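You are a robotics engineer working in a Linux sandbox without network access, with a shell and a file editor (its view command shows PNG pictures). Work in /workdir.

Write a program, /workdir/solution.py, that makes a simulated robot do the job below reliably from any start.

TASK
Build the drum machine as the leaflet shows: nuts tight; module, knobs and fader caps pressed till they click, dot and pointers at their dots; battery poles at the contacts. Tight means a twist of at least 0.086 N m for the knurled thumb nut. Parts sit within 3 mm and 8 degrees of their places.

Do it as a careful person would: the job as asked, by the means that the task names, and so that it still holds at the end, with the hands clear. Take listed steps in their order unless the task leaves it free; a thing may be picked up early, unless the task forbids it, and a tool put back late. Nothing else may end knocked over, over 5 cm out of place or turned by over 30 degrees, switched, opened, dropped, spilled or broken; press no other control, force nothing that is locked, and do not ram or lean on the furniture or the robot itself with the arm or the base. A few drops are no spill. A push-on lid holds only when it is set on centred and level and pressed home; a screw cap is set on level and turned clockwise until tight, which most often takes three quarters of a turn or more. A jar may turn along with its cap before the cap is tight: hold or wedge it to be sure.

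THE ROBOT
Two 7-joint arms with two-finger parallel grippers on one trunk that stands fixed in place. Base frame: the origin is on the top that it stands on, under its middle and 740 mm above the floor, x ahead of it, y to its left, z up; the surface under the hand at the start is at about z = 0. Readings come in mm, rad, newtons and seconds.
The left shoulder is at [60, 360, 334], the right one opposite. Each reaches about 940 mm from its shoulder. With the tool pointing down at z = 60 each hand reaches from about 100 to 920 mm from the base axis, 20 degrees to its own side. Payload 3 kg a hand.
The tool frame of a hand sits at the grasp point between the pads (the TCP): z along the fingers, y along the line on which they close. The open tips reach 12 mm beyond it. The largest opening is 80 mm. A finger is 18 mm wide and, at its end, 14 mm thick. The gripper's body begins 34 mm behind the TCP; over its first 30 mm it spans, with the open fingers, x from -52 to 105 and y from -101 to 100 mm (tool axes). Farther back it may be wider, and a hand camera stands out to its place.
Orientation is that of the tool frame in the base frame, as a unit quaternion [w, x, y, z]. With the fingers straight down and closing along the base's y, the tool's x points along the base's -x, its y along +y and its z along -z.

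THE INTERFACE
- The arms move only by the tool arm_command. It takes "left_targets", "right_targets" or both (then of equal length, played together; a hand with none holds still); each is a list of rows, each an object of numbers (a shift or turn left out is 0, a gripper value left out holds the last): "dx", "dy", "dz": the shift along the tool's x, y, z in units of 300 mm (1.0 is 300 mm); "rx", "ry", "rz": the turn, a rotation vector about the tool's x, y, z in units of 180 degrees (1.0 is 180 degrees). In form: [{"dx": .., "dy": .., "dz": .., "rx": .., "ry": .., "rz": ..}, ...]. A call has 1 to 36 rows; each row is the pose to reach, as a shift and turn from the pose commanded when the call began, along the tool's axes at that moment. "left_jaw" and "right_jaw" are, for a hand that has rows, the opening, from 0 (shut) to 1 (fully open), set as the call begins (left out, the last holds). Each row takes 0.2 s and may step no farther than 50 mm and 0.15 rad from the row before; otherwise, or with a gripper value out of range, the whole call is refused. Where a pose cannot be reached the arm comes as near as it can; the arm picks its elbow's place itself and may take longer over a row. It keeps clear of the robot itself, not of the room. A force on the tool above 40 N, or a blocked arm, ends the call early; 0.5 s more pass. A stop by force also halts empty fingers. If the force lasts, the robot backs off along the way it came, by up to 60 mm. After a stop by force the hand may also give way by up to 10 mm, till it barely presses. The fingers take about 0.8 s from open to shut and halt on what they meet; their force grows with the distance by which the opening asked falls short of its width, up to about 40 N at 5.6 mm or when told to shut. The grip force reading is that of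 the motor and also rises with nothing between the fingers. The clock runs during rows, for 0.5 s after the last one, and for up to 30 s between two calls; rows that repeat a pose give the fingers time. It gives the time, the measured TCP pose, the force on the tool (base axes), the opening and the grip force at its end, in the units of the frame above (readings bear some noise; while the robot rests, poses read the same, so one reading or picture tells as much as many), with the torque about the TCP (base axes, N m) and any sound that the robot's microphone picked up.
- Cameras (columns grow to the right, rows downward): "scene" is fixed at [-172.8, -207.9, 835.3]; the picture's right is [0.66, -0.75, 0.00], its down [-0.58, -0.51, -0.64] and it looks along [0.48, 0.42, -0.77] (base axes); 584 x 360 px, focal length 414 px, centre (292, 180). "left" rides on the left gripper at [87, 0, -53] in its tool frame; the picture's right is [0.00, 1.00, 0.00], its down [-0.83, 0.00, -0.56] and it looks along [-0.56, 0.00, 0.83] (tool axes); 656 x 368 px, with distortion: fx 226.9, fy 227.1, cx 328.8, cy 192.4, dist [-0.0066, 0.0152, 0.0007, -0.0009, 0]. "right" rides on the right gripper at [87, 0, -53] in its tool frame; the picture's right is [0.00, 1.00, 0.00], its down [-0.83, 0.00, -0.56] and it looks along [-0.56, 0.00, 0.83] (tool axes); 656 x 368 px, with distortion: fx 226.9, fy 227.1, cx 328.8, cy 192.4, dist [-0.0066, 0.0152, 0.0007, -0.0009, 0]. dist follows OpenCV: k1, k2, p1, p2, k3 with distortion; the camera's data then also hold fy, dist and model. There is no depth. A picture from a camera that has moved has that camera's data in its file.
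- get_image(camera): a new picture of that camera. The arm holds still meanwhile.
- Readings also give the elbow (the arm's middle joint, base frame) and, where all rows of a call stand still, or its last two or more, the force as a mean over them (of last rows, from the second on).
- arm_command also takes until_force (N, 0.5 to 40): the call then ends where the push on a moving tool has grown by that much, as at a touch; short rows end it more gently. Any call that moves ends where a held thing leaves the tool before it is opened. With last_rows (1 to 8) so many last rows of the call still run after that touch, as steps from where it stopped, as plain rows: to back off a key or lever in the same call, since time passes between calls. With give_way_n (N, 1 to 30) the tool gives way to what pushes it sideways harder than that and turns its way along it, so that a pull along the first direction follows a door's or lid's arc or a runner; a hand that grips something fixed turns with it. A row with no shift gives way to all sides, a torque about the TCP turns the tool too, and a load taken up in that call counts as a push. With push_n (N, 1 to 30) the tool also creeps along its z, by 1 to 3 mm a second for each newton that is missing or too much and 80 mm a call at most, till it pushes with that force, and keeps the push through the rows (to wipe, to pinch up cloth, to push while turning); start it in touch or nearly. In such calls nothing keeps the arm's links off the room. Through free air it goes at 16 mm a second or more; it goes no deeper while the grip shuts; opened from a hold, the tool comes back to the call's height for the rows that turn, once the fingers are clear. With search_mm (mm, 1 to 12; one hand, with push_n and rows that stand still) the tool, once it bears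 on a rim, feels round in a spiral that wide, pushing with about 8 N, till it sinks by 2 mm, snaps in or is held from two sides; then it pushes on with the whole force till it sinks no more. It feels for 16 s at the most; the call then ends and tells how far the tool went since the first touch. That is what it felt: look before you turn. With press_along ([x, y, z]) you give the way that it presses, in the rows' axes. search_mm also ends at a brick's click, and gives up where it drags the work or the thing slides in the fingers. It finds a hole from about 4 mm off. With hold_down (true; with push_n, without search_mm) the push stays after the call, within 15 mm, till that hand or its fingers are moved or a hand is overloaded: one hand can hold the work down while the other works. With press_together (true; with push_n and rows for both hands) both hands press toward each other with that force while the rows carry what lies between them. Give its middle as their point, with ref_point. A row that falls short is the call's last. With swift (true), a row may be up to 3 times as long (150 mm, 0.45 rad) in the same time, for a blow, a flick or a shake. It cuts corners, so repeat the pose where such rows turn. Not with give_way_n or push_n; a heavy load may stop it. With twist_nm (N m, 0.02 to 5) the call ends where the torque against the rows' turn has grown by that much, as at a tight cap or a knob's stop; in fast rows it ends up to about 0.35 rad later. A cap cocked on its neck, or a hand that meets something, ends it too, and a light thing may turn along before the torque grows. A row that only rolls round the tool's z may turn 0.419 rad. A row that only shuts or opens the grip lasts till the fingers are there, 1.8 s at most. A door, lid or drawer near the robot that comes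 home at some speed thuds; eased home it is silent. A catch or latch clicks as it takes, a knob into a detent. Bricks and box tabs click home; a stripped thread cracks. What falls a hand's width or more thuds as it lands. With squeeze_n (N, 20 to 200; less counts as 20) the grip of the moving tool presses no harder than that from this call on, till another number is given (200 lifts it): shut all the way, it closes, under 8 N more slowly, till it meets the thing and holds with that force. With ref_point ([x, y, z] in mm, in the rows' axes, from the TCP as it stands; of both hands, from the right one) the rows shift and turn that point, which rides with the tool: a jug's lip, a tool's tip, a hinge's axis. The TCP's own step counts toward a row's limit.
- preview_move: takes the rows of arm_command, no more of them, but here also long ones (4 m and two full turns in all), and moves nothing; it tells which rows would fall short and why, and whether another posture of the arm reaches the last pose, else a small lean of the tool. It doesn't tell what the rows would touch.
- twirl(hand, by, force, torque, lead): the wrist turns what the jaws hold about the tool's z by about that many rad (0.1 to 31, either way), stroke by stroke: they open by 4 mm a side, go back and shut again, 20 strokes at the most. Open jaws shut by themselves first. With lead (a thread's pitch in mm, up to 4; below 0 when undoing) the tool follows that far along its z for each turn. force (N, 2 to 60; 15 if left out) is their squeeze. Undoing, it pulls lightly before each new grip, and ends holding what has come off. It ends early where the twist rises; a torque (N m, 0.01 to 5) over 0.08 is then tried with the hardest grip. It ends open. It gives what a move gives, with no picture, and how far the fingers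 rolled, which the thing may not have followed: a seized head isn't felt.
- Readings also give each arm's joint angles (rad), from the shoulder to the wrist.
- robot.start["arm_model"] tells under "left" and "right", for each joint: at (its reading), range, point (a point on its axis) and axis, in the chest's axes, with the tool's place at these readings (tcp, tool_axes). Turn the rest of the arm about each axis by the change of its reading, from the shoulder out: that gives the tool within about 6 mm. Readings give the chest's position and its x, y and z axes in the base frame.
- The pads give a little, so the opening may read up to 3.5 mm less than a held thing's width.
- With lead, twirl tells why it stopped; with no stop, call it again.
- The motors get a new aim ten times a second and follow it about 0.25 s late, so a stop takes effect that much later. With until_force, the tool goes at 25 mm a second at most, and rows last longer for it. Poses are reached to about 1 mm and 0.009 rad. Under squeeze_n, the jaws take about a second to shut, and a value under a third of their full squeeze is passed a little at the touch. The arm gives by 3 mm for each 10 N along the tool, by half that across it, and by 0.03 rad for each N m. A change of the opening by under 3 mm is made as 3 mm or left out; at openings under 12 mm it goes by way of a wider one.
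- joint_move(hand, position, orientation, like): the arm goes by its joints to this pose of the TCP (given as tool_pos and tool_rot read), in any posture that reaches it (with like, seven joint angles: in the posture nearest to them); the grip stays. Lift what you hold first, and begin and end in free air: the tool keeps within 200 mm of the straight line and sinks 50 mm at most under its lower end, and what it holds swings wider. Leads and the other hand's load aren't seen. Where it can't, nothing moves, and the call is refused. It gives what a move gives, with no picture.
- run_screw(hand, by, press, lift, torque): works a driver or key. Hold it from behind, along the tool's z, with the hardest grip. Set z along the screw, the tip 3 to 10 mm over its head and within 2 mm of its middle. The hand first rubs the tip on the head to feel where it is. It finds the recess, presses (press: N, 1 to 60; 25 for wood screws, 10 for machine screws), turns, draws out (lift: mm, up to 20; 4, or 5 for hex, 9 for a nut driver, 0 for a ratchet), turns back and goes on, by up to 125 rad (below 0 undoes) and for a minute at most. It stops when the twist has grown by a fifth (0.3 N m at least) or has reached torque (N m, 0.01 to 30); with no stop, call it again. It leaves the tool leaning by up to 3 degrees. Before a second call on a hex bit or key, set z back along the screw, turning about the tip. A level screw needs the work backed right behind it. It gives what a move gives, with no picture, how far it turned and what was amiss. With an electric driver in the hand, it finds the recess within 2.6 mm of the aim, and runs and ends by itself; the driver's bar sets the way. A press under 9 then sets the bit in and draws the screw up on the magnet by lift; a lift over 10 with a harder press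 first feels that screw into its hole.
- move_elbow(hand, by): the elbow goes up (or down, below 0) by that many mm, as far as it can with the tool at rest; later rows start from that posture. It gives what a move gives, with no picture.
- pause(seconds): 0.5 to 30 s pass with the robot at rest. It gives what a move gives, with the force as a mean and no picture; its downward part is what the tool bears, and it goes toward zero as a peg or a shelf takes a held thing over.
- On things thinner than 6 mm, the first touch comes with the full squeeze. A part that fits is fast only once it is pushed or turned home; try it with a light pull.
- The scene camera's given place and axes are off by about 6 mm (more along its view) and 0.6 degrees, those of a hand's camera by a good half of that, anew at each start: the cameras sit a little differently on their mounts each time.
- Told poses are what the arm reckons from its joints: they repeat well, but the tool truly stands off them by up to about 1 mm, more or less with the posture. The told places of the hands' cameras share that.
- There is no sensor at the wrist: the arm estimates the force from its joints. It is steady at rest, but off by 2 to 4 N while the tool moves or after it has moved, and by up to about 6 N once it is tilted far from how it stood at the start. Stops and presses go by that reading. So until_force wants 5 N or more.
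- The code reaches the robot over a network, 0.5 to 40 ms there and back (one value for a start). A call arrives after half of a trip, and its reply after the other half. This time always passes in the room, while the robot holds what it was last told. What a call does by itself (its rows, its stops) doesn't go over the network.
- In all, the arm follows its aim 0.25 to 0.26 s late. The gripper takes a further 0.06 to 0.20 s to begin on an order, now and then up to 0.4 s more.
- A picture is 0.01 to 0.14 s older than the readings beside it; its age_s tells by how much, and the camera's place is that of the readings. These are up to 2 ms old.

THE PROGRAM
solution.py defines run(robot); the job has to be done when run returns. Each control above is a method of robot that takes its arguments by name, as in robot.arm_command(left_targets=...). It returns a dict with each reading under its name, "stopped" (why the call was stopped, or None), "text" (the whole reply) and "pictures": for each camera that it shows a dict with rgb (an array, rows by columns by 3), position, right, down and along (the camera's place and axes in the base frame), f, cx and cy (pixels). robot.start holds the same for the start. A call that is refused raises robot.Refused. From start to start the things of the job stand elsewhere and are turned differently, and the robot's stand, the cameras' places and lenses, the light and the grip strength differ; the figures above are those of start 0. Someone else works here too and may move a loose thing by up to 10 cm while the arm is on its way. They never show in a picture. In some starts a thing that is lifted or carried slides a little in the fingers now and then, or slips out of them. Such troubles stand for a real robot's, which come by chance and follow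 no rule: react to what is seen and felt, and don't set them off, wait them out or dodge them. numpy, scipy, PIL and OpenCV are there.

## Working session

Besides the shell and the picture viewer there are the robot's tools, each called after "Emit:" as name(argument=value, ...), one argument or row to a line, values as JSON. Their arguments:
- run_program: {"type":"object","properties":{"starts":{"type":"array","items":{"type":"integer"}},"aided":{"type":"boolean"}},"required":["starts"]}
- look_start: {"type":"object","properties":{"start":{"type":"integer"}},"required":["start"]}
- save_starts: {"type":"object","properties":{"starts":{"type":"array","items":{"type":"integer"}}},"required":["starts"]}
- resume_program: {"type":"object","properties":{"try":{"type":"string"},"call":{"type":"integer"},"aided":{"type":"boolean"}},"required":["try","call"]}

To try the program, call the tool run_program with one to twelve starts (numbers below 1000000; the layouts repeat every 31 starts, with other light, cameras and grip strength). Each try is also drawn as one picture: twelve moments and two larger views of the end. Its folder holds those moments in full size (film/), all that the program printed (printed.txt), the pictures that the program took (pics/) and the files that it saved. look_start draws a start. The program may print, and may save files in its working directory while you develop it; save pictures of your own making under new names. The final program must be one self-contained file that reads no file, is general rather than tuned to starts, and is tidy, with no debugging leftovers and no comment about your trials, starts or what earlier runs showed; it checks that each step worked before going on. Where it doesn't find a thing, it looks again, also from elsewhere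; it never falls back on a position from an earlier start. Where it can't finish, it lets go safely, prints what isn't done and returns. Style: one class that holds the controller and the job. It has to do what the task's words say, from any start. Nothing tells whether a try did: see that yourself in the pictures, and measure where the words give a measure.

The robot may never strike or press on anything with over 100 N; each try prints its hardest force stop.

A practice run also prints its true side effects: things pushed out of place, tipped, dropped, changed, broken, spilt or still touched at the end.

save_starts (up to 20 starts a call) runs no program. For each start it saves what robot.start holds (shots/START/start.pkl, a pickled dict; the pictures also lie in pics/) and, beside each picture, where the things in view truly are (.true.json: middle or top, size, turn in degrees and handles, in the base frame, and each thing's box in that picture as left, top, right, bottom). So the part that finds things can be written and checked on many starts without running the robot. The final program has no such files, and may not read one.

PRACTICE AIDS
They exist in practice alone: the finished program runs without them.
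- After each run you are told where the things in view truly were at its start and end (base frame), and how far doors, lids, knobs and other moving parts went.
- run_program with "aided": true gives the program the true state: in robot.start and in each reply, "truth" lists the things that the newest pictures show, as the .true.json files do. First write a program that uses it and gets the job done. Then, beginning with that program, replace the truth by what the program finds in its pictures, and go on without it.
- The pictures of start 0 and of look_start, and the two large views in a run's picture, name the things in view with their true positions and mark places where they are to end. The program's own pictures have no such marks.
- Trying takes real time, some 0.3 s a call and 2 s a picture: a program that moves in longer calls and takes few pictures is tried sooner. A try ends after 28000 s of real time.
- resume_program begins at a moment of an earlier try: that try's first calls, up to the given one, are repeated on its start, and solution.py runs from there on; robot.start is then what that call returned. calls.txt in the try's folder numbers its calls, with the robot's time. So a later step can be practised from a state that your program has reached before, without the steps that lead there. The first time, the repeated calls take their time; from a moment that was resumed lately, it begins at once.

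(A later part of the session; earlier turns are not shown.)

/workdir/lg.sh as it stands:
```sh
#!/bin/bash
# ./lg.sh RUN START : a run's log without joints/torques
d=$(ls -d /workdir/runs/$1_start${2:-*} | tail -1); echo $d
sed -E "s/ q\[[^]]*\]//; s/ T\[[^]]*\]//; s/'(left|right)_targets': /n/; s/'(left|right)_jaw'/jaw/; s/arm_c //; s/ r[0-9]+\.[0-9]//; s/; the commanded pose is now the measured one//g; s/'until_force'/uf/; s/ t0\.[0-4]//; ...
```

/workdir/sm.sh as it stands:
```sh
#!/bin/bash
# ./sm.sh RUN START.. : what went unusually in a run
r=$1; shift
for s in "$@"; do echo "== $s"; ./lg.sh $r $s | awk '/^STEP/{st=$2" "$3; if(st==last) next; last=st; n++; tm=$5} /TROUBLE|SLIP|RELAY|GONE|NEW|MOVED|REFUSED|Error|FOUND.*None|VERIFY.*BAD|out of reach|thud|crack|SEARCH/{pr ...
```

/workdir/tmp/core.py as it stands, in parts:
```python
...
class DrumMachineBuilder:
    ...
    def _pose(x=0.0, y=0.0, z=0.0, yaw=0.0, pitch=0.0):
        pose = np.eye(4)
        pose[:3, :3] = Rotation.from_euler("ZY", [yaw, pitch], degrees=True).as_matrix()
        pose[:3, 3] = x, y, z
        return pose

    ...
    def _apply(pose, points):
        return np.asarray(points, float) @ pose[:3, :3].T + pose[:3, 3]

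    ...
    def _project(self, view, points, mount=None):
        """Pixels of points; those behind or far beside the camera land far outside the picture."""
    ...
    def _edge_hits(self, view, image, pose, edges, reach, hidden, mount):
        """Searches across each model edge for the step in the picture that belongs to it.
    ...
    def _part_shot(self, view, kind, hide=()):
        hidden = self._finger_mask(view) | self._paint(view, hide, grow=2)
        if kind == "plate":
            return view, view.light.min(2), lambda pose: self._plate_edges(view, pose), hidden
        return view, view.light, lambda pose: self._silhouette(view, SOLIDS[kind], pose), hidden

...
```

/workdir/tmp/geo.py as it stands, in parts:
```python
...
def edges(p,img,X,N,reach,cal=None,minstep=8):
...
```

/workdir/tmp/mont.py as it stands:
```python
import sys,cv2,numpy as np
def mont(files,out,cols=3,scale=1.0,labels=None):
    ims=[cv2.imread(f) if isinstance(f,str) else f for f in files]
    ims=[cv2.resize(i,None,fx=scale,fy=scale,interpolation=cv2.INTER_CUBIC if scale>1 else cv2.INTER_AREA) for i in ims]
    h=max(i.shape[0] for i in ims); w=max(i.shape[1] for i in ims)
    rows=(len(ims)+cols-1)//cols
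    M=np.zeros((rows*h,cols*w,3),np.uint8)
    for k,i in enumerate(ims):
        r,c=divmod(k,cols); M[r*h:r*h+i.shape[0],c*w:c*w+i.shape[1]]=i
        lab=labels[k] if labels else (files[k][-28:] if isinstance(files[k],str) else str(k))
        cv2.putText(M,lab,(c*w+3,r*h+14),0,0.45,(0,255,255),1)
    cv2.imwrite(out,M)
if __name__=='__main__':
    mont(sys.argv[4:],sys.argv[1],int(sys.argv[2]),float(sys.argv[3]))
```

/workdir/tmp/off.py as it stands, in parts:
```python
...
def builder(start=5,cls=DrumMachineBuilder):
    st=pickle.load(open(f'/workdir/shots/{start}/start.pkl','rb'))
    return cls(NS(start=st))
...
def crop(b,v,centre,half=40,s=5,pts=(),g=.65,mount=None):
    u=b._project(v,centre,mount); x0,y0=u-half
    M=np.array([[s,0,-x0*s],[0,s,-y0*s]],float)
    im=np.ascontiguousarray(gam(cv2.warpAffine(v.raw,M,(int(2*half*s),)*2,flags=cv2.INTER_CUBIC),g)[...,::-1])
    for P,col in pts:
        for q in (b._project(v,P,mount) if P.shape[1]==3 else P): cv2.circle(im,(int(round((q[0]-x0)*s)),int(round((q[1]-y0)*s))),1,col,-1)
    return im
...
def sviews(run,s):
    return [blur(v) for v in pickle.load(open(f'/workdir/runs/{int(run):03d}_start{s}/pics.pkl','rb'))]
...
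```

```bash
cd /workdir; cat dev/base.py dev/xlib.py; echo ------; cat tmp/off.py tmp/ed.py tmp/cr.py tmp/sv.py tmp/truth.py; ls runs | tail -20; du -sh runs; df -h /workdir | tail -1
```

```text
import pickle, time, traceback
np.set_printoptions(precision=2, suppress=True, linewidth=220)


class Spy:
    def __init__(self, robot):
        self.inner = robot

    def __getattr__(self, name):
        return getattr(self.inner, name)

    def get_image(self, **k):
        self.last = self.inner.get_image(**k)
        return self.last


class Dev(DrumMachineBuilder):
    def __init__(self, robot):
        self.f = open('log.txt', 'w'); self.pics = []; self.tag = ''; self.t0 = time.time(); self.ncall = 0
        self.truth = robot.start.get('truth')
        super().__init__(Spy(robot))

    def log(self, *a):
        print(*a, file=self.f, flush=True)

    def show(self, pose):
        tilt = np.degrees(np.arccos(np.clip(abs(pose[2, 2]), 0, 1)))
        return f"{pose[:3, 3]} y{self._yaw(pose):.1f} t{tilt:.1f}"

    def _call(self, control, **arguments):
        t = time.time()
        hand = arguments.get('hand') or ('left' if 'left_targets' in arguments else 'right')
        opts = {k: (len(v) if k.endswith('targets') else (round(v * 80, 1) if k.endswith('jaw') else v)) for k, v in arguments.items() if k not in ('hand', 'orientation', 'like', 'position')}
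        try:
            r = super()._call(control, **arguments)
        except self.Trouble as e:
            self.log('   REFUSED', control, opts, e); raise
        self.ncall += 1
        extra = ' | '.join(l for l in r['text'].split('\n') if not l.startswith(('left_', 'right_', 'chest', 'clock', 'left joints', 'right joints', 'truth')))
        self.log(f"  #{self.ncall} {control[:5]} {hand[0]} {opts} -> {self.show(self._tool(hand))} F{r[hand+'_force']} T{r[hand+'_torque']} w{r[hand+'_width']} g{r[hand+'_grip_force']} q{self._joints(hand)} t{r['clock']:.0f} r{time.time()-t:.1f}", ('STOP ' + str(r['stopped'])) if r['stopped'] else '', extra)
        return r

    def _snap(self, camera):
        view = super()._snap(camera)
        self.ncall += 1
        self.truth = self.robot.last.get('truth')
        keep = SimpleNamespace(**vars(view)); keep.rgb = self.robot.last['pictures'][camera]['rgb']; keep.tag = self.tag; keep.truth = self.truth
        keep.mount = self.mount[camera].copy(); keep.case = self.case
        keep.joints = {h: self._joints(h) for h in HANDS}; keep.tools = {h: self._tool(h) for h in HANDS}
        view.index = keep.index = len(self.pics)
        self.log(f"  #{self.ncall} pic {len(self.pics)} {camera} {self.tag}")
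        self.pics.append(keep)
        return view

    def save(self):
        pickle.dump(self.pics, open('pics.pkl', 'wb'))

    def main(self):
        self.build()


def run(robot):
    job = JOB(robot)
    try:
        job.main()
    except Exception:
        job.log(traceback.format_exc()); print(traceback.format_exc()[-120:])
    finally:
        job.log('real time', round(time.time() - job.t0), 'cpu', round(time.process_time()), 'calls', job.ncall)
        job.save()


JOB = Dev


PL = np.eye(6)[[0, 1, 5]]
XY = np.eye(6)[[0, 1]]


class X(Dev):
    def go(self, hand, pose):
        qs = self._solve(hand, pose)
        cost = self._strain(hand, qs) + 0.05 * np.abs(qs - self._joints(hand)).sum(1)
        return self._swing(hand, pose, qs[cost.argmin()])

    def true(self, name, k=0):
        t = [t for t in self.truth if name in t['name']][k]
        return self._pose(t['centre'][0], t['centre'][1], 0, t['yaw'])

    def logtruth(self, *names):
        for t in self.truth or []:
            if any(n in t['name'] for n in names):
                self.log('    TRUTH', t['name'], t['centre'], t['yaw'], t['tilt'], t['foot_top_z'])

    def pic(self, hand, tag):
        self.tag = tag
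        return self._snap(hand)

    def calib(self, hand, case, yaws):
        E = self._board_edges(); shots = []
        for yaw, z in yaws:
            self.go(hand, self._down(case[0, 3], case[1, 3], z, yaw))
            v = self.pic(hand, 'calib'); shots.append((v, v.rgb[..., 0].copy(), lambda p: E, self._finger_mask(v)))
        f = self._fit(shots, case, PL, [8, 6, 4, 3, 2, 2], np.zeros(6))
        self.mount[hand], self.case = f.mount, f.pose
        self.log('CAL', hand, self.show(f.pose), f.mount.tolist(), f.share)

    def fitpart(self, v, kind, pose, free=PL, reaches=(5, 3, 2)):
        g = self._fit([self._part_shot(v, kind)], pose, free, reaches)
        self.log('FIT', kind, self.show(g.pose), g.matched, round(g.share, 2))
        return g.pose

    def fitcase(self, v, hide=()):
        g = self._fit(self._case_shots(v, hide), self.case, PL, [4, 2, 2])
        self.log('FIT case', self.show(g.pose), g.matched, round(g.share, 2))
        return g.pose

    def known5(self):
        self.mount['left'] = np.array([2.3, 0.55, -3.6, -0.12, -0.08, 0.06]); self.mount['right'] = np.array([-2.06, 0.26, -2.13, 0.26, 0.27, -0.21]); self.case = self._pose(311.0, 30.2, 0, -90.15)

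    def grab(self, h, kind, p, width, tip, gyaw=0, free=PL, squeeze=None):
        p0 = p
        self.go(h, p @ self._down(0, 0, 120, gyaw))
        self._line(h, p @ self._down(0, 0, 55, gyaw), opening=min(80, width + 20))
        p = self.fitpart(self.pic(h, kind + ' hover'), kind, p, free)
        self._line(h, p @ self._down(0, 0, TIP + tip, gyaw))
        self.pic(h, kind + ' before grip')
        self._jaws(h, 0, **({'squeeze_n': squeeze} if squeeze else {}))
        v = self.pic(h, kind + ' gripped')
        held = np.linalg.inv(self._tool(h)) @ p; held[1, 3] = 0
        self._line(h, self._shifted(self.aim[h], z=80))
        if self.state[h + '_width'] < 2: raise self.Trouble('lost')
        self.pic(h, kind + ' lifted')
        return held

    def bring(self, h, kind, held, tgt, z):
        r = self.go(h, self._shifted(tgt @ np.linalg.inv(held), z=60))
        if r['stopped']: raise self.Trouble('lost')
        self._line(h, self._shifted(tgt @ np.linalg.inv(held), z=z + 10))
        self.pic(h, kind + ' over seat')
        self._line(h, self._shifted(tgt @ np.linalg.inv(held), z=z))
        self.log('  err', self._between(tgt, self._tool(h) @ held))

    def steps(self, h, held, tgt, n, dz=2, fmax=12):
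        for k in range(n):
            r = self._line(h, self._shifted(self.aim[h], z=-dz), rest=2)
            self.log('  err', self._between(tgt, self._tool(h) @ held))
            if r['stopped'] or r[h + '_force'][2] > fmax: break

    def fetch(self, h, kind, name, p, width, tip, tgt, z, gyaw=0, free=PL, sym=360, **k):
        for _ in range(3):
            try:
                held = self.grab(h, kind, p, width, tip, gyaw, free, **k)
                self.bring(h, kind, held, tgt, z)
                return held
            except self.Trouble:
                self._line(h, self._shifted(self.aim[h], z=60), opening=80)
                self.pic(h, 'lost')
                ts = [t for t in self.truth if name in t['name']]
                t = min(ts, key=lambda t: np.hypot(*(np.array(t['centre'][:2]) - self._tool(h)[:2, 3])))
                self.log('LOST', t)
                y0 = self._yaw(p)
                p = self._pose(*t['centre'][:2], 0, y0 if sym == 0 else y0 + (t['yaw'] - y0 + sym / 2) % sym - sym / 2)

    def preview(self, h, pose):
        tw = self._between(self.aim[h], pose).reshape(2, 3) @ self.aim[h][:3, :3] / [[300.], [180.]]
        t = time.time()
        r = self.robot.preview_move(**{h + '_targets': [dict(zip(("dx", "dy", "dz", "rx", "ry", "rz"), tw.ravel().tolist()))]})
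        self.log('PREVIEW', h, self.show(pose), r['text'][-230:].split('(row 1:')[-1], round(time.time() - t, 1))
------
import sys,pickle,numpy as np,cv2
sys.path.insert(0,'/workdir/tmp')
from types import SimpleNamespace as NS
from core import *
from mont import mont
np.set_printoptions(precision=2, suppress=True, linewidth=220)
def builder(start=5,cls=DrumMachineBuilder):
    st=pickle.load(open(f'/workdir/shots/{start}/start.pkl','rb'))
    return cls(NS(start=st))
def blur(v):
    w=NS(**vars(v)); w.raw=v.rgb; w.rgb=cv2.GaussianBlur(v.rgb.astype(np.float32),(0,0),.6); w.light=cv2.GaussianBlur((v.rgb.astype(np.float32)/255)**2.2,(0,0),.6); return w
def views(run):
    import glob
    d=glob.glob(f'/workdir/runs/{int(run):03d}_*')[0]
    return [blur(v) for v in pickle.load(open(d+'/pics.pkl','rb'))]
def oldview(p):
    T=np.eye(4); T[:3,3],T[:3,:3]=p[p['cam']+'_pose']
    return blur(NS(camera=p['cam'],rgb=p['rgb'],centre=np.array(p['position'],float),axes=np.stack([p['right'],p['down'],p['along']],1),focal=np.array([p['f'],p.get('fy',p['f'])]),middle=np.array([p['cx'],p['cy']]),dist=np.array(p.get('dist',np.zeros(5))),tool=T,width=p[p['cam']+'_w'],tag=p['tag']))
def gam(im,g=0.65): return (255*(np.clip(im,0,255)/255.)**g).astype(np.uint8)
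def crop(b,v,centre,half=40,s=5,pts=(),g=.65,mount=None):
    u=b._project(v,centre,mount); x0,y0=u-half
    M=np.array([[s,0,-x0*s],[0,s,-y0*s]],float)
    im=np.ascontiguousarray(gam(cv2.warpAffine(v.raw,M,(int(2*half*s),)*2,flags=cv2.INTER_CUBIC),g)[...,::-1])
    for P,col in pts:
        for q in (b._project(v,P,mount) if P.shape[1]==3 else P): cv2.circle(im,(int(round((q[0]-x0)*s)),int(round((q[1]-y0)*s))),1,col,-1)
    return im
def ortho(b,v,pose,box,s=4,z=0,g=.65):
    x0,x1,y0,y1=box
    X,Y=np.meshgrid(x0+(np.arange(int((x1-x0)*s))+.5)/s,y1-(np.arange(int((y1-y0)*s))+.5)/s)
    uv=b._project(v,b._apply(pose,np.stack([X,Y,np.full_like(X,z)],-1))).astype(np.float32)
    return np.ascontiguousarray(gam(cv2.remap(v.raw,uv[...,0],uv[...,1],cv2.INTER_CUBIC),g)[...,::-1])
def sh(b,p): return f"{p[:3,3]} y{b._yaw(p):.2f} t{np.degrees(np.arccos(min(1,abs(p[2,2])))):.1f}"
def sviews(run,s):
    return [blur(v) for v in pickle.load(open(f'/workdir/runs/{int(run):03d}_start{s}/pics.pkl','rb'))]
import glob
def world(s):
    d=sorted(glob.glob(f'/workdir/runs/0[23][07-9]_start{s}/world.pkl'))[-1]
    b=builder(s); vars(b).update(pickle.load(open(d,'rb'))); b.distances=b.distances.astype(np.float32)
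    V=[blur(v) for v in pickle.load(open(d.replace('world','pics'),'rb'))]
    b.state=dict(b.state)
    for h in HANDS: b.state[h+'_joint angles']=(b._rest_posture(h,b.case.pose[:3,3])*b.arms[h].signs).tolist()
    return b,V
import os
_world=world
def world(s,fresh=False):
    b,V=_world(s); f=f'/workdir/tmp/map{s}.pkl'
    if fresh or not os.path.exists(f):
        b.solid[:]=True; b._carve(V[:-4]); pickle.dump((np.packbits(b.solid),b.distances.astype(np.float16)),open(f,'wb'))
    so,d=pickle.load(open(f,'rb')); b.solid=np.unpackbits(so)[:b.solid.size].reshape(b.solid.shape)>0; b.distances=d.astype(np.float32)
    return b,V
def sub(f,a,b,n=1):
    f='/workdir/'+f; s=open(f).read(); assert a in s,(f,a); open(f,'w').write(s.replace(a,b,n))
def func(f,name,new):
    """replaces a whole method"""
    import re
    f='/workdir/'+f; s=open(f).read()
    m=re.search(r'(    @\w+\n)?    def '+name+r'\(.*?(?=\n\n    (def |@|# ---)|\n*\Z)',s,re.S); assert m,(f,name)
    open(f,'w').write(s[:m.start()]+new.strip('\n')+s[m.end():])
# cr.py RUN START half scale cols idx[:x,y,z].. -> crops about the point under the tool (or given point), with the held/loose model drawn
from off import *
run,s,half,sc,cols=sys.argv[1],int(sys.argv[2]),int(sys.argv[3]),float(sys.argv[4]),int(sys.argv[5])
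b=builder(s if s<31 else s%31); V=sviews(run,s); ims=[]
for a in sys.argv[6:]:
    i,_,p=a.partition(':'); v=V[int(i)]; b.mount[v.camera]=v.mount
    if p: c=np.array(eval(p),float)
    elif v.held or 'grasp' in v.tag: c=v.tool[:3,3]+v.tool[:3,2]*12
    elif 'verify' in v.tag: c=np.r_[v.tool[:2,3],40]
    else: c=np.r_[v.tool[:2,3],8]
    pts=[]
    if v.held: pts=[(b._apply(v.tool@v.held[1],b._silhouette(v,SOLIDS[v.held[0]],v.tool@v.held[1],3)[:,:3]),(0,255,255))]
    im=crop(b,v,c,half,sc,pts); cv2.putText(im,f'{i} {v.tag}',(3,14),0,.45,(255,255,255),1); ims.append(im)
while len(ims)%cols: ims.append(ims[0]*0)
cv2.imwrite('/workdir/tmp/a.png',np.vstack([np.hstack(ims[i:i+cols]) for i in range(0,len(ims),cols)]))
# sv.py RUN START cols scale idx.. : pictures with the case's edges drawn as in the next picture's case pose
from off import *
run,s,cols,sc=sys.argv[1],int(sys.argv[2]),int(sys.argv[3]),float(sys.argv[4])
b=builder(s%31); V=sviews(run,s); ims=[]
for i in map(int,sys.argv[5:]):
    v=V[i]; b.mount[v.camera]=v.mount; b.done=STEPS[:v.done]; b.case=NS(kind='case',pose=V[min(i+1,len(V)-1)].case)
    im=np.ascontiguousarray(gam(cv2.resize(v.raw,None,fx=sc,fy=sc,interpolation=cv2.INTER_CUBIC))[...,::-1])
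    hide=b._hulls(v.held[0],v.tool@v.held[1]) if v.held else ()
    for k,(view,image,edges,hidden) in enumerate(b._case_shots(v,hide)):
        h=b._edge_hits(v,image,b.case.pose,edges(b.case.pose),2,hidden,None); P=b._project(v,b._apply(b.case.pose,h.edges[:,:3]))
        ok=h.good&(np.abs(((P-h.pixels)*h.out).sum(1))<1)
        for p,vis,o in zip(P,h.visible,ok):
            if vis: cv2.circle(im,tuple(np.round((p+.5)*sc-.5).astype(int).tolist()),1,(0,255,0) if o else (0,0,255),-1)
    cv2.putText(im,f'{i} {v.tag}',(3,14),0,.45,(255,255,255),1); ims.append(im)
while len(ims)%cols: ims.append(ims[0]*0)
cv2.imwrite('/workdir/tmp/a.png',np.vstack([np.hstack(ims[i:i+cols]) for i in range(0,len(ims),cols)]))
import json,glob,numpy as np
def things(s):
    out={}
    for c in ('scene','left','right'):
        for t in json.load(open(f'/workdir/shots/{s}/pics/000_{c}.true.json'))['things']:
            out[(t['name'],tuple(t['centre']))]=t
    return list(out.values())
028_start12
028_start13
028_start14
028_start15
028_start2
028_start3
028_start4
028_start5
028_start6
028_start9
029_start5
030_start1
030_start14
030_start3
030_start5
031_start2
032_start1
032_start14
032_start3
032_start5
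4.5G	runs
/dev/vda        252G  6.0G   76G   8% /
```

```bash
cd /workdir; W=200 ./sm.sh 032 5 3 1 14
```

```text
== 5
[1 battery] TROUBLE attempt the fingers did not shut on the battery @ ['_fetch', '_grasp', '_grasp']
[1 battery] TROUBLE attempt the fingers did not shut on the battery @ ['_fetch', '_grasp', '_grasp']
[1 battery] TROUBLE attempt the fingers did not shut on the battery @ ['_fetch', '_grasp', '_grasp']
[1 battery] TROUBLE attempt the fingers did not shut on the battery @ ['_fetch', '_grasp', '_grasp']
[1 battery] TROUBLE attempt the fingers did not shut on the battery @ ['_fetch', '_grasp', '_grasp']
[1 battery] TROUBLE attempt the fingers did not shut on the battery @ ['_fetch', '_grasp', '_grasp']
[1 battery] TROUBLE attempt the orange battery is no longer there @ ['_fetch', '_hover', '_hover', '_measure']
[1 battery] NEW battery orange [477.68 196.69] 0.62
[1 battery] RELAY right battery
[2 pad] TROUBLE attempt the pad does not go into its seat @ ['_insert', '_insert']
[6 pad] TROUBLE attempt the blue pad is no longer there @ ['_fetch', '_hover', '_hover', '_measure']
[6 pad] NEW pad blue [152.99 -232.22] 0.79
[6 pad] TROUBLE attempt the blue pad is no longer there @ ['_fetch', '_hover', '_hover', '_measure']
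[6 pad]  if self.troubles > self.MAXTROUBLE: raise RuntimeError('too many troubles')
[6 pad] RuntimeError: too many troubles
last step 6 pad t377 real time 393 cpu 31 calls 260
== 3
[5 pad]  REFUSED joint_move {} joint_move was refused: it found no way there; nothing moved
[7 pad] MOVED pad yellow [157.62 -245.11] [160.07 -231.07]
[7 pad] RELAY left pad
[11 nut] TROUBLE attempt the yellow nut is no longer there @ ['_fetch', '_hover', '_hover', '_measure']
[11 nut] MOVED knob black [276.49 -142.42] [283.08 -144.69]
[11 nut] NEW nut yellow [214.26 -200.27] 0.92
[12 nut]  REFUSED joint_move {} joint_move was refused: it found no way there; nothing moved
[12 nut]  #363 l {n13} -> [232. 68.8 92.5] y-94.1 t12.4 F[0.6, -1.5, -0.1] w17.1 g34.0 t670 left hand out of reach, approached as far as the arm can: row 10 (row 10: the arm would meet the robot's bod
[12 nut] TROUBLE attempt the left hand did not arrive: it fell short @ ['_deliver', '_deliver', '_view_from', '_travel', '_expect_at']
[12 nut]  REFUSED joint_move {} joint_move was refused: it found no way there; nothing moved
[13 knob] TROUBLE attempt the knob does not go into its seat @ ['_insert', '_insert']
[16 knob] RELAY left knob
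[18 cap] TROUBLE attempt the cap does not click @ ['_press']
[18 cap] TROUBLE attempt the case is not to be seen @ ['_deliver', '_deliver', '_track_case', '_find_case']
[18 cap]  REFUSED joint_move {} the cap slipped out of the fingers
[18 cap] TROUBLE attempt the right hand did not arrive: stopped in row 6 (right hand): the force on the tool passed its limit at 52 N (the readings are from after the stop) @ ['_deliver', '_deliver', 
[18 cap] SLIP cap from [389.48 -129.64] at [273.3 123.2 52.3]
[18 cap] TROUBLE attempt no orange cap is to be seen @ ['_fetch']
[18 cap] TROUBLE attempt no orange cap is to be seen @ ['_fetch']
[18 cap] NEW cap orange [474.59 25.29] 0.64
[18 cap] TROUBLE attempt the orange cap is no longer there @ ['_fetch', '_hover', '_hover', '_measure']
[18 cap] TROUBLE attempt no orange cap is to be seen @ ['_fetch']
[18 cap]  if self.troubles > self.MAXTROUBLE: raise RuntimeError('too many troubles')
[18 cap] RuntimeError: too many troubles
last step 18 cap t958 real time 1706 cpu 52 calls 697
== 1
[1 battery] TROUBLE attempt the fingers did not shut on the battery @ ['_fetch', '_grasp', '_grasp']
[1 battery] TROUBLE attempt the fingers did not shut on the battery @ ['_fetch', '_grasp', '_grasp']
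[1 battery] TROUBLE attempt the fingers did not shut on the battery @ ['_fetch', '_grasp', '_grasp']
[1 battery] TROUBLE attempt the fingers did not shut on the battery @ ['_fetch', '_grasp', '_grasp']
[1 battery] TROUBLE attempt the orange battery is no longer there @ ['_fetch', '_hover', '_hover', '_measure']
[1 battery] NEW battery orange [470.53 179.06] 0.65
[1 battery] MOVED battery orange [470.53 179.06] [471.86 168.9 ]
[1 battery] TROUBLE attempt the orange battery is no longer there @ ['_fetch', '_hover', '_hover', '_measure']
[1 battery] NEW battery orange [469.73 177.48] 0.71
[1 battery] MOVED battery orange [469.73 177.48] [472. 168.69]
[1 battery] TROUBLE attempt the orange battery is no longer there @ ['_fetch', '_hover', '_hover', '_measure']
[1 battery] NEW battery orange [473.24 178.9 ] 0.67
[1 battery] TROUBLE attempt the orange battery is no longer there @ ['_fetch', '_hover', '_hover', '_measure']
[1 battery] NEW battery orange [470.19 178.87] 0.68
[1 battery] TROUBLE attempt the orange battery is no longer there @ ['_fetch', '_hover', '_hover', '_measure']
[1 battery] NEW battery orange [465.19 178.59] 0.61
[1 battery] TROUBLE attempt the orange battery is no longer there @ ['_fetch', '_hover', '_hover', '_measure']
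[1 battery]  if self.troubles > self.MAXTROUBLE: raise RuntimeError('too many troubles')
[1 battery] RuntimeError: too many troubles
last step 1 battery t118 real time 245 cpu 25 calls 140
== 14
[1 battery] MOVED pad red [490.75 169.97] [490.67 177.98]
[5 pad] TROUBLE attempt the red pad is no longer there @ ['_fetch', '_hover', '_hover', '_measure']
[5 pad] NEW pad red [163.97 93.28] 0.79
[5 pad] TROUBLE attempt the red pad is no longer there @ ['_fetch', '_hover', '_hover', '_measure']
[5 pad] NEW pad red [163.72 93.75] 0.78
[5 pad] NEW knob black [59.18 -240.67] 0.61
[5 pad] TROUBLE attempt the red pad is no longer there @ ['_fetch', '_hover', '_hover', '_measure']
[5 pad] GONE knob black [59.18 -240.67]
[5 pad] NEW pad red [163.88 93.91] 0.79
[5 pad] TROUBLE attempt the red pad is no longer there @ ['_fetch', '_hover', '_hover', '_measure']
[5 pad] NEW pad red [163.73 93.54] 0.81
[10 nut] TROUBLE attempt the yellow nut is no longer there @ ['_fetch', '_hover', '_hover', '_measure']
[10 nut] TROUBLE attempt the left hand did not arrive: stopped in row 13 (left hand): the force on the tool passed its limit at 40 N (the readings are from after the stop) @ ['_screw', '_roll', '_expe
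[10 nut] NEW knob black [410.8 -338.04] 0.63
[10 nut] RELAY left nut
[10 nut] TROUBLE attempt the yellow nut is no longer there @ ['_fetch', '_hover', '_hover', '_measure']
[10 nut] NEW nut yellow [442.99 -240.85] 0.86
[10 nut] NEW nut yellow [251.47 -200.54] 0.85
[10 nut] MOVED knob black [413.69 -136.97] [407.1 -137.59]
[10 nut] GONE knob black [410.8 -338.04]
[10 nut] TROUBLE attempt the right hand did not arrive: stopped in row 3 (right hand): the force on the tool changed by as much as was asked; the commanded pose now lies on the row's line, as far alon
[10 nut] TROUBLE attempt the right hand did not arrive: stopped in row 3 (right hand): the force on the tool changed by as much as was asked; the commanded pose now lies on the row's line, as far alon
[10 nut] TROUBLE attempt the right hand did not arrive: stopped in row 3 (right hand): the force on the tool changed by as much as was asked; the commanded pose now lies on the row's line, as far alon
[10 nut]  if self.troubles > self.MAXTROUBLE: raise RuntimeError('too many troubles')
[10 nut] RuntimeError: too many troubles
last step 10 nut t448 real time 722 cpu 34 calls 369
```

```bash
cd /workdir; ./lg.sh 032 5 | awk '/^STEP 1 /{p=1} /^STEP 3 /{p=0} p' | cut -c1-190 | head -60; ./lg.sh 032 1 | awk '/^STEP 1 /{p=1} p' | cut -c1-190 | sed -n '1,14p;50,75p'
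```

```text
STEP 1 battery orange t113 real 115 call 66
 HOVER left [475.97 197.33 0. ] y60.0 grip 270 0 cost 0.1
 #67 joint l {} -> [476.2 197.7 96.9] y-29.7 F[-0.4, -1.1, 0.6] w22.1 g0.1 t115 
 #68 l {n1} -> [476.2 197.3 96.9] y-29.9 F[-0.8, -1.1, 0.5] w22.1 g0.0 t116 
 #69 pic 20 left hover battery
 fit 1 3 [476.95 198.68 0. ] y56.1 d [0.98 1.35 0. 0. 0. -3.85] 79 0.86
 fit 1 3 [476.95 198.68 0. ] y56.2 d [0. 0. 0. 0. 0. 0.03] 79 0.86
 #70 l {uf: 12, n4, jaw: 57.6} -> [476.8 198.8 22.3] y-33.7 F[0.2, 0.1, 0.6] w57.0 g0.0 t120 
 #71 l {'squeeze_n': 200, n1, jaw: 0.0} -> [476.8 198.8 22.4] y-33.7 F[0.2, 0.0, 0.8] w47.8 g32.1 t121 
TROUBLE attempt the fingers did not shut on the battery @ ['_fetch', '_grasp', '_grasp']
 #72 l {n1, jaw: 52.8} -> [476.8 198.8 22.3] y-33.7 F[0.2, 0.1, 0.5] w52.9 g0.0 t122 
 #73 l {n3} -> [476.4 198.6 96.7] y-33.6 F[0.2, 0.0, 1.8] w52.9 g0.0 t123 
STEP 1 battery orange t123 real 125 call 73
 HOVER right [476.95 198.68 0. ] y56.2 grip 270 0 cost 0.5
 #74 joint l {} -> [605.6 342.8 251.3] y-11.1 F[0.0, -1.3, 0.4] w52.9 g0.0 t126 
 #75 joint l {} -> [292.2 757.4 699.9] y54.4 t6.8 F[1.1, -1.7, 1.0] w52.9 g0.1 t128 
 #76 joint r {} -> [537.5 -384.2 600.2] y-70.0 F[-0.1, -0.5, -0.7] w80.0 g0.0 t132 
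 #77 joint r {} -> [476.4 198.4 96.4] y-33.8 F[0.8, -0.5, 0.3] w80.0 g0.0 t134 
 #78 r {n1} -> [476.8 198.1 96.8] y-33.8 F[0.7, -0.6, 0.3] w80.0 g0.1 t135 
 #79 pic 21 right hover battery
 fit 1 3 [476.79 197.5 0. ] y56.2 d [1.57 1.61 0. 0. 0. -3.84] 86 0.93
 fit 1 3 [476.8 197.51 0. ] y56.2 d [0.01 0.01 0. 0. 0. 0.02] 86 0.93
 #80 r {uf: 12, n4, jaw: 57.6} -> [476.7 197.5 21.9] y-33.8 F[-0.4, -1.1, -0.4] w58.0 g0.0 t139 
 #81 r {'squeeze_n': 200, n1, jaw: 0.0} -> [476.7 197.5 22. ] y-33.8 F[-0.3, -1.1, -0.3] w47.8 g31.8 t141 
TROUBLE attempt the fingers did not shut on the battery @ ['_fetch', '_grasp', '_grasp']
 #82 r {n1, jaw: 52.8} -> [476.7 197.5 21.9] y-33.8 F[-0.3, -1.1, -0.4] w52.9 g0.0 t142 
 #83 r {n3} -> [476.8 197.7 97.1] y-33.8 F[-0.5, -0.7, -0.6] w52.9 g0.0 t143 
STEP 1 battery orange t143 real 141 call 83
 HOVER right [476.8 197.51 0. ] y56.2 grip 270 -15 cost 1.3
 #84 joint r {} -> [459.5 209.1 98.7] y-34.1 t14.8 F[1.0, -0.1, -0.8] w52.9 g0.1 t145 
 #85 r {n1} -> [459.2 209.2 98.7] y-34.0 t14.7 F[1.0, -0.4, -1.0] w52.9 g0.0 t146 
 #86 pic 22 right hover battery
 fit 1 3 [476.64 196.77 -0. ] y55.9 d [2.71 1.42 0. 0. 0. -4.06] 89 0.97
 fit 1 3 [476.64 196.76 -0. ] y55.8 d [-0.01 -0. 0. 0. 0. -0.12] 89 0.97
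 #87 r {uf: 12, n4, jaw: 57.6} -> [475.2 197.3 24.3] y-34.0 t14.7 F[0.2, 0.8, -0.2] w57.7 g0.0 t150 
 #88 r {'squeeze_n': 200, n1, jaw: 0.0} -> [474.9 197.9 24.7] y-34.0 t14.9 F[0.8, 0.4, 2.1] w47.6 g32.2 t151 
TROUBLE attempt the fingers did not shut on the battery @ ['_fetch', '_grasp', '_grasp']
 #89 r {n1, jaw: 52.6} -> [474.9 197.9 23.8] y-34.0 t14.9 F[0.5, 0.6, -1.2] w52.7 g0.0 t152 
 #90 r {n3} -> [459.1 208.4 97.1] y-34.0 t14.9 F[0.8, -0.6, -1.7] w52.7 g0.1 t153 
STEP 1 battery orange t153 real 150 call 90
 HOVER right [476.64 196.76 -0. ] y55.8 grip 90 15 cost 1.5
 #91 joint r {} -> [459. 208.8 99.2] y145.7 t15.2 F[1.0, -0.4, 0.3] w52.7 g0.0 t159 
 #92 r {n1} -> [458.8 208.8 99. ] y145.7 t15.2 F[1.2, -0.4, -0.9] w52.7 g0.1 t160 
 #93 pic 23 right hover battery
 fit 1 3 [476.76 197.06 -0. ] y55.4 d [0.12 0.3 0. 0. 0. -0.43] 76 0.83
 fit 1 3 [476.7 197.07 -0. ] y55.6 d [-0.06 0.01 0. 0. 0. 0.18] 73 0.79
 #94 r {uf: 12, n4, jaw: 57.6} -> [475.3 197.7 24. ] y145.7 t15.2 F[0.5, -2.0, -1.1] w57.5 g0.1 t164 
 #95 r {'squeeze_n': 200, n1, jaw: 0.0} -> [475.3 197.8 24.1] y145.7 t15.2 F[0.5, -2.0, -1.2] w47.6 g31.6 t165 
TROUBLE attempt the fingers did not shut on the battery @ ['_fetch', '_grasp', '_grasp']
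 #96 r {n1, jaw: 52.6} -> [475.3 197.8 24. ] y145.7 t15.2 F[0.6, -1.8, -1.1] w52.7 g0.0 t166 
 #97 r {n3} -> [459.8 208.4 97.1] y145.7 t15.2 F[0.0, 0.4, -1.8] w52.7 g0.1 t167 
STEP 1 battery orange t167 real 162 call 97
 HOVER left [476.7 197.07 -0. ] y55.6 grip 270 -15 cost 1.7
 #98 joint r {} -> [568.5 47.8 311.8] y97.5 F[1.3, -2.2, -0.5] w52.7 g0.1 t171 
 #99 joint r {} -> [554.1 -510.5 600.1] y12.9 F[0.9, -2.4, -1.7] w52.7 g0.1 t173 
 #100 joint r {} -> [316.8 -788.3 672.9] y-54.5 t6.6 F[0.3, -2.0, -1.4] w52.7 g0.1 t175 
 #101 joint l {} -> [586.4 522.1 413.4] y11.1 F[0.6, 0.2, 0.5] w52.9 g0.0 t177 
 #102 joint l {} -> [459.4 209.2 99. ] y-34.5 t14.9 F[0.2, -0.5, 2.2] w52.9 g0.0 t180 
 #103 l {n1} -> [459.5 209.1 99.2] y-34.4 t14.9 F[0.2, -0.6, 2.4] w52.9 g0.0 t180 
 #104 pic 24 left hover battery
STEP 1 battery orange t118 real 122 call 66
 HOVER left [466.83 158.43 -0. ] y78.0 grip 270 0 cost 0.1
 #67 joint l {} -> [467.2 158.7 96.9] y-12.1 F[-1.2, -0.5, 0.4] w22.2 g0.1 t120 
 #68 l {n1} -> [467.3 158.8 96.9] y-12.0 F[-1.1, -0.4, 0.8] w22.2 g0.1 t121 
 #69 pic 20 left hover battery
 fit 1 3 [468.03 159.38 -0. ] y79.1 d [1.2 0.94 0. 0. 0. 1.1 ] 88 0.96
 fit 1 3 [468.03 159.37 -0. ] y79.0 d [0. -0. 0. 0. 0. -0.13] 88 0.96
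 #70 l {uf: 12, n4, jaw: 57.6} -> [468. 159.2 21.9] y-11.1 F[0.7, 0.3, 3.7] w57.2 g0.1 t125 
 #71 l {'squeeze_n': 200, n1, jaw: 0.0} -> [468. 159.2 22. ] y-11.1 F[0.6, 0.3, 3.6] w47.8 g27.7 t126 
TROUBLE attempt the fingers did not shut on the battery @ ['_fetch', '_grasp', '_grasp']
 #72 l {n1, jaw: 52.8} -> [468. 159.2 21.9] y-11.1 F[0.8, 0.3, 3.7] w52.9 g0.2 t128 
 #73 l {n3} -> [467.5 160. 97.1] y-11.1 F[0.0, 0.5, -0.8] w52.9 g0.1 t129 
STEP 1 battery orange t129 real 132 call 73
 HOVER right [468.03 159.37 -0. ] y79.0 grip 270 0 cost 0.5
 #97 l {uf: 12, n4, jaw: 57.6} -> [468.9 159.8 24.3] y-11.1 t14.9 F[0.1, 0.4, 3.0] w57.9 g0.2 t176 
 #98 l {'squeeze_n': 200, n1, jaw: 0.0} -> [470.1 159.7 24.3] y-11.1 t14.9 F[-0.1, 0.3, 3.1] w47.8 g27.8 t179 
TROUBLE attempt the fingers did not shut on the battery @ ['_fetch', '_grasp', '_grasp']
 #99 l {n1, jaw: 52.8} -> [470.1 159.7 24.2] y-11.1 t14.8 F[0.0, 0.1, 3.1] w52.8 g0.0 t180 
 #100 l {n3} -> [488.7 156.6 96.4] y-11.1 t14.8 F[0.1, 1.6, 1.6] w52.8 g0.1 t181 
STEP 1 battery orange t181 real 175 call 100
 HOVER left [467.95 159.88 -0. ] y79.1 grip 90 15 cost 1.9
 #101 joint l {} -> [470.6 161.2 128.9] y-94.9 F[-0.1, 0.7, -2.7] w52.8 g0.1 t185 
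 #102 joint l {} -> [447.8 164. 98.8] y169.3 t15.1 F[2.1, 1.7, -0.1] w52.8 g0.1 t188 
 #103 l {n1} -> [447.8 163.8 99. ] y169.4 t15.1 F[1.9, 1.5, -0.1] w52.8 g0.1 t188 
 #104 pic 24 left hover battery
 fit 1 3 [467.82 159. -0. ] y84.7 d [-0.13 -0.87 0. 0. 0. 5.59] 42 0.46
 fit 1 3 [467.8 158.86 -0. ] y84.6 d [-0.02 -0.14 0. 0. 0. -0.07] 40 0.43
TROUBLE attempt the orange battery is no longer there @ ['_fetch', '_hover', '_hover', '_measure']
STEP 1 battery orange t188 real 182 call 104
 #105 joint l {} -> [487.3 488.6 324.1] y-58.6 F[0.2, 1.3, -1.3] w52.8 g0.0 t192 
 #106 joint l {} -> [254. 692.9 350.7] y60.0 t29.9 F[1.9, -3.1, 0.5] w52.8 g0.1 t194 
 #107 pic 25 left recover
NEW battery orange [470.53 179.06] 0.65
 HOVER left [470.53 179.06 0. ] y-102.0 grip 270 15 cost 1.9
 #108 joint l {} -> [394.2 644.6 352.9] y-2.6 F[-1.8, 2.1, 0.2] w52.8 g0.0 t196 
 #109 joint l {} -> [449.7 183.8 98.5] y167.7 t15.1 F[1.3, 2.5, 0.3] w52.8 g0.0 t200 
 #110 l {n1} -> [449.7 183.7 98.8] y167.8 t15.1 F[1.3, 2.6, 0.3] w52.8 g0.0 t201 
 #111 pic 26 left hover battery
MOVED battery orange [470.53 179.06] [471.86 168.9 ]
 fit 1 3 [471.46 172.26 0. ] y-112.9 d [-0.4 3.35 0. 0. 0. -10.87] 26 0.28
```

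```bash
cd /workdir; for s in 1 5 14 3; do echo == $s; ./lg.sh 032 $s | grep -B4 "no longer there" | grep -E "pic |fit " | cut -c1-150; done
```

```text
== 1
 #104 pic 24 left hover battery
 fit 1 3 [467.82 159. -0. ] y84.7 d [-0.13 -0.87 0. 0. 0. 5.59] 42 0.46
 fit 1 3 [467.8 158.86 -0. ] y84.6 d [-0.02 -0.14 0. 0. 0. -0.07] 40 0.43
 #111 pic 26 left hover battery
 fit 1 3 [471.46 172.26 0. ] y-112.9 d [-0.4 3.35 0. 0. 0. -10.87] 26 0.28
 fit 1 3 [471.38 172.17 0. ] y-113.5 d [-0.08 -0.09 0. 0. 0. -0.62] 27 0.29
 #118 pic 28 left hover battery
 fit 1 3 [470.51 170.5 0. ] y-115.0 d [-1.49 1.81 0. 0. 0. -13.05] 35 0.38
 fit 1 3 [470.54 170.93 0. ] y-115.3 d [0.02 0.43 0. 0. 0. -0.2 ] 34 0.37
 #125 pic 30 left hover battery
 fit 1 3 [474.18 179.29 0. ] y-105.0 d [0.94 0.39 0. 0. 0. -3.04] 30 0.33
 fit 1 3 [474.04 179.3 0. ] y-103.7 d [-0.13 0.01 0. 0. 0. 1.32] 36 0.39
 #132 pic 32 left hover battery
 fit 1 3 [468.5 173.78 0. ] y-101.9 d [-1.69 -5.09 0. 0. 0. 0.08] 35 0.38
 fit 1 3 [468.48 173.76 0. ] y-102.0 d [-0.02 -0.02 0. 0. 0. -0.09] 36 0.39
 #140 pic 34 right hover battery
 fit 1 3 [460.78 173.82 0. ] y-19.8 d [-4.41 -4.77 0. 0. 0. 22.23] 17 0.18
 fit 1 3 [460.65 173.62 0. ] y-19.3 d [-0.13 -0.2 0. 0. 0. 0.48] 16 0.17
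== 5
 #122 pic 26 right hover battery
 fit 1 3 [475.94 196.64 -0. ] y55.4 d [-0.84 -1.27 0. 0. 0. 0.71] 46 0.5
 fit 1 3 [475.89 196.72 -0. ] y55.8 d [-0.05 0.08 0. 0. 0. 0.39] 45 0.49
 #243 pic 56 left hover pad
 fit 1 3 [153.62 -230.91 -0. ] y44.4 d [2.79 1.05 0. 0. 0. -3.6 ] 32 0.48
 #260 pic 62 left hover pad
 fit 1 3 [154.34 -231.29 -0. ] y45.1 d [1.35 0.94 0. 0. 0. -8.86] 32 0.49
== 14
 #133 pic 36 right hover pad
 fit 1 3 [164.7 91.82 -0. ] y55.9 d [0.12 -1.27 0. 0. 0. 1.91] 24 0.45
 #138 pic 38 right hover pad
 fit 1 3 [164.95 92.17 -0. ] y58.8 d [0.98 -1.11 0. 0. 0. -7.16] 34 0.42
 #143 pic 40 right hover pad
 fit 1 3 [164.84 92.67 -0. ] y57.0 d [1.12 -1.08 0. 0. 0. -15.02] 35 0.43
 #148 pic 42 right hover pad
 fit 1 3 [164.7 92.45 -0. ] y58.3 d [0.82 -1.46 0. 0. 0. -13.69] 33 0.41
 #266 pic 65 left hover nut
 fit 1 2 [247.09 -198.83 0. ] y-0.0 d [-1.6 0.06 0. 0. 0. 0. ] 7 0.18
 #318 pic 72 left hover nut
 fit 1 2 [441.15 -239.16 0. ] y-0.0 d [1.15 0.84 0. 0. 0. 0. ] 14 0.37
== 3
 #315 pic 66 left hover nut
 fit 1 2 [213.45 -201.16 0. ] y-0.0 d [-1.95 -0.25 0. 0. 0. 0. ] 17 0.45
 #669 pic 154 right hover cap
 fit 1 3 [476.85 22.67 0. ] y153.1 d [-2.53 -2.6 0. 0. 0. 6.43] 14 0.29
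```

```bash
cd /workdir/tmp; cat > fv.py <<'EOF'
# fv.py RUN half scale cols start:idx:kind:x,y,yaw ... -> part outline fit overlay
from off import *
run,half,sc,cols=sys.argv[1],int(sys.argv[2]),float(sys.argv[3]),int(sys.argv[4]); ims=[]; C={}
for a in sys.argv[5:]:
    s,i,kind,p=a.split(':'); s=int(s); x,y,yaw=eval(p)
    if s not in C: C[s]=builder(s%31),sviews(run,s)
    b,V=C[s]; v=V[int(i)]; b.mount[v.camera]=v.mount
    pose=b._pose(x,y,0,yaw); view,image,edges,hidden=b._part_shot(v,kind)
    h=b._edge_hits(v,image,pose,edges(pose),2,hidden,None); P=b._project(v,b._apply(pose,h.edges[:,:3]))
    ok=h.good&(np.abs(((P-h.pixels)*h.out).sum(1))<1)
    im=crop(b,v,pose[:3,3]+[0,0,8],half,sc,[(P[ok],(0,255,0)),(P[~ok&h.visible],(0,0,255)),(P[~h.visible],(255,0,0))]); cv2.putText(im,a,(3,14),0,.45,(255,255,255),1); ims.append(im)
while len(ims)%cols: ims.append(ims[0]*0)
cv2.imwrite('/workdir/tmp/a.png',np.vstack([np.hstack(ims[i:i+cols]) for i in range(0,len(ims),cols)]))
EOF
python3 fv.py 032 45 4.2 4 1:20:battery:468,159.4,79 1:24:battery:467.8,158.9,84.6 1:26:battery:471.4,172.2,-113 5:26:battery:475.9,196.7,55.8 5:56:pad:153.6,-230.9,44.4 14:36:pad:164.7,91.8,55.9 14:38:pad:164.95,92.17,58.8 14:65:nut:247.1,-198.8,0 14:72:nut:441.15,-239.16,0 3:66:nut:213.45,-201.16,0 3:154:cap:476.85,22.67,153
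```

```text
(no output)
```

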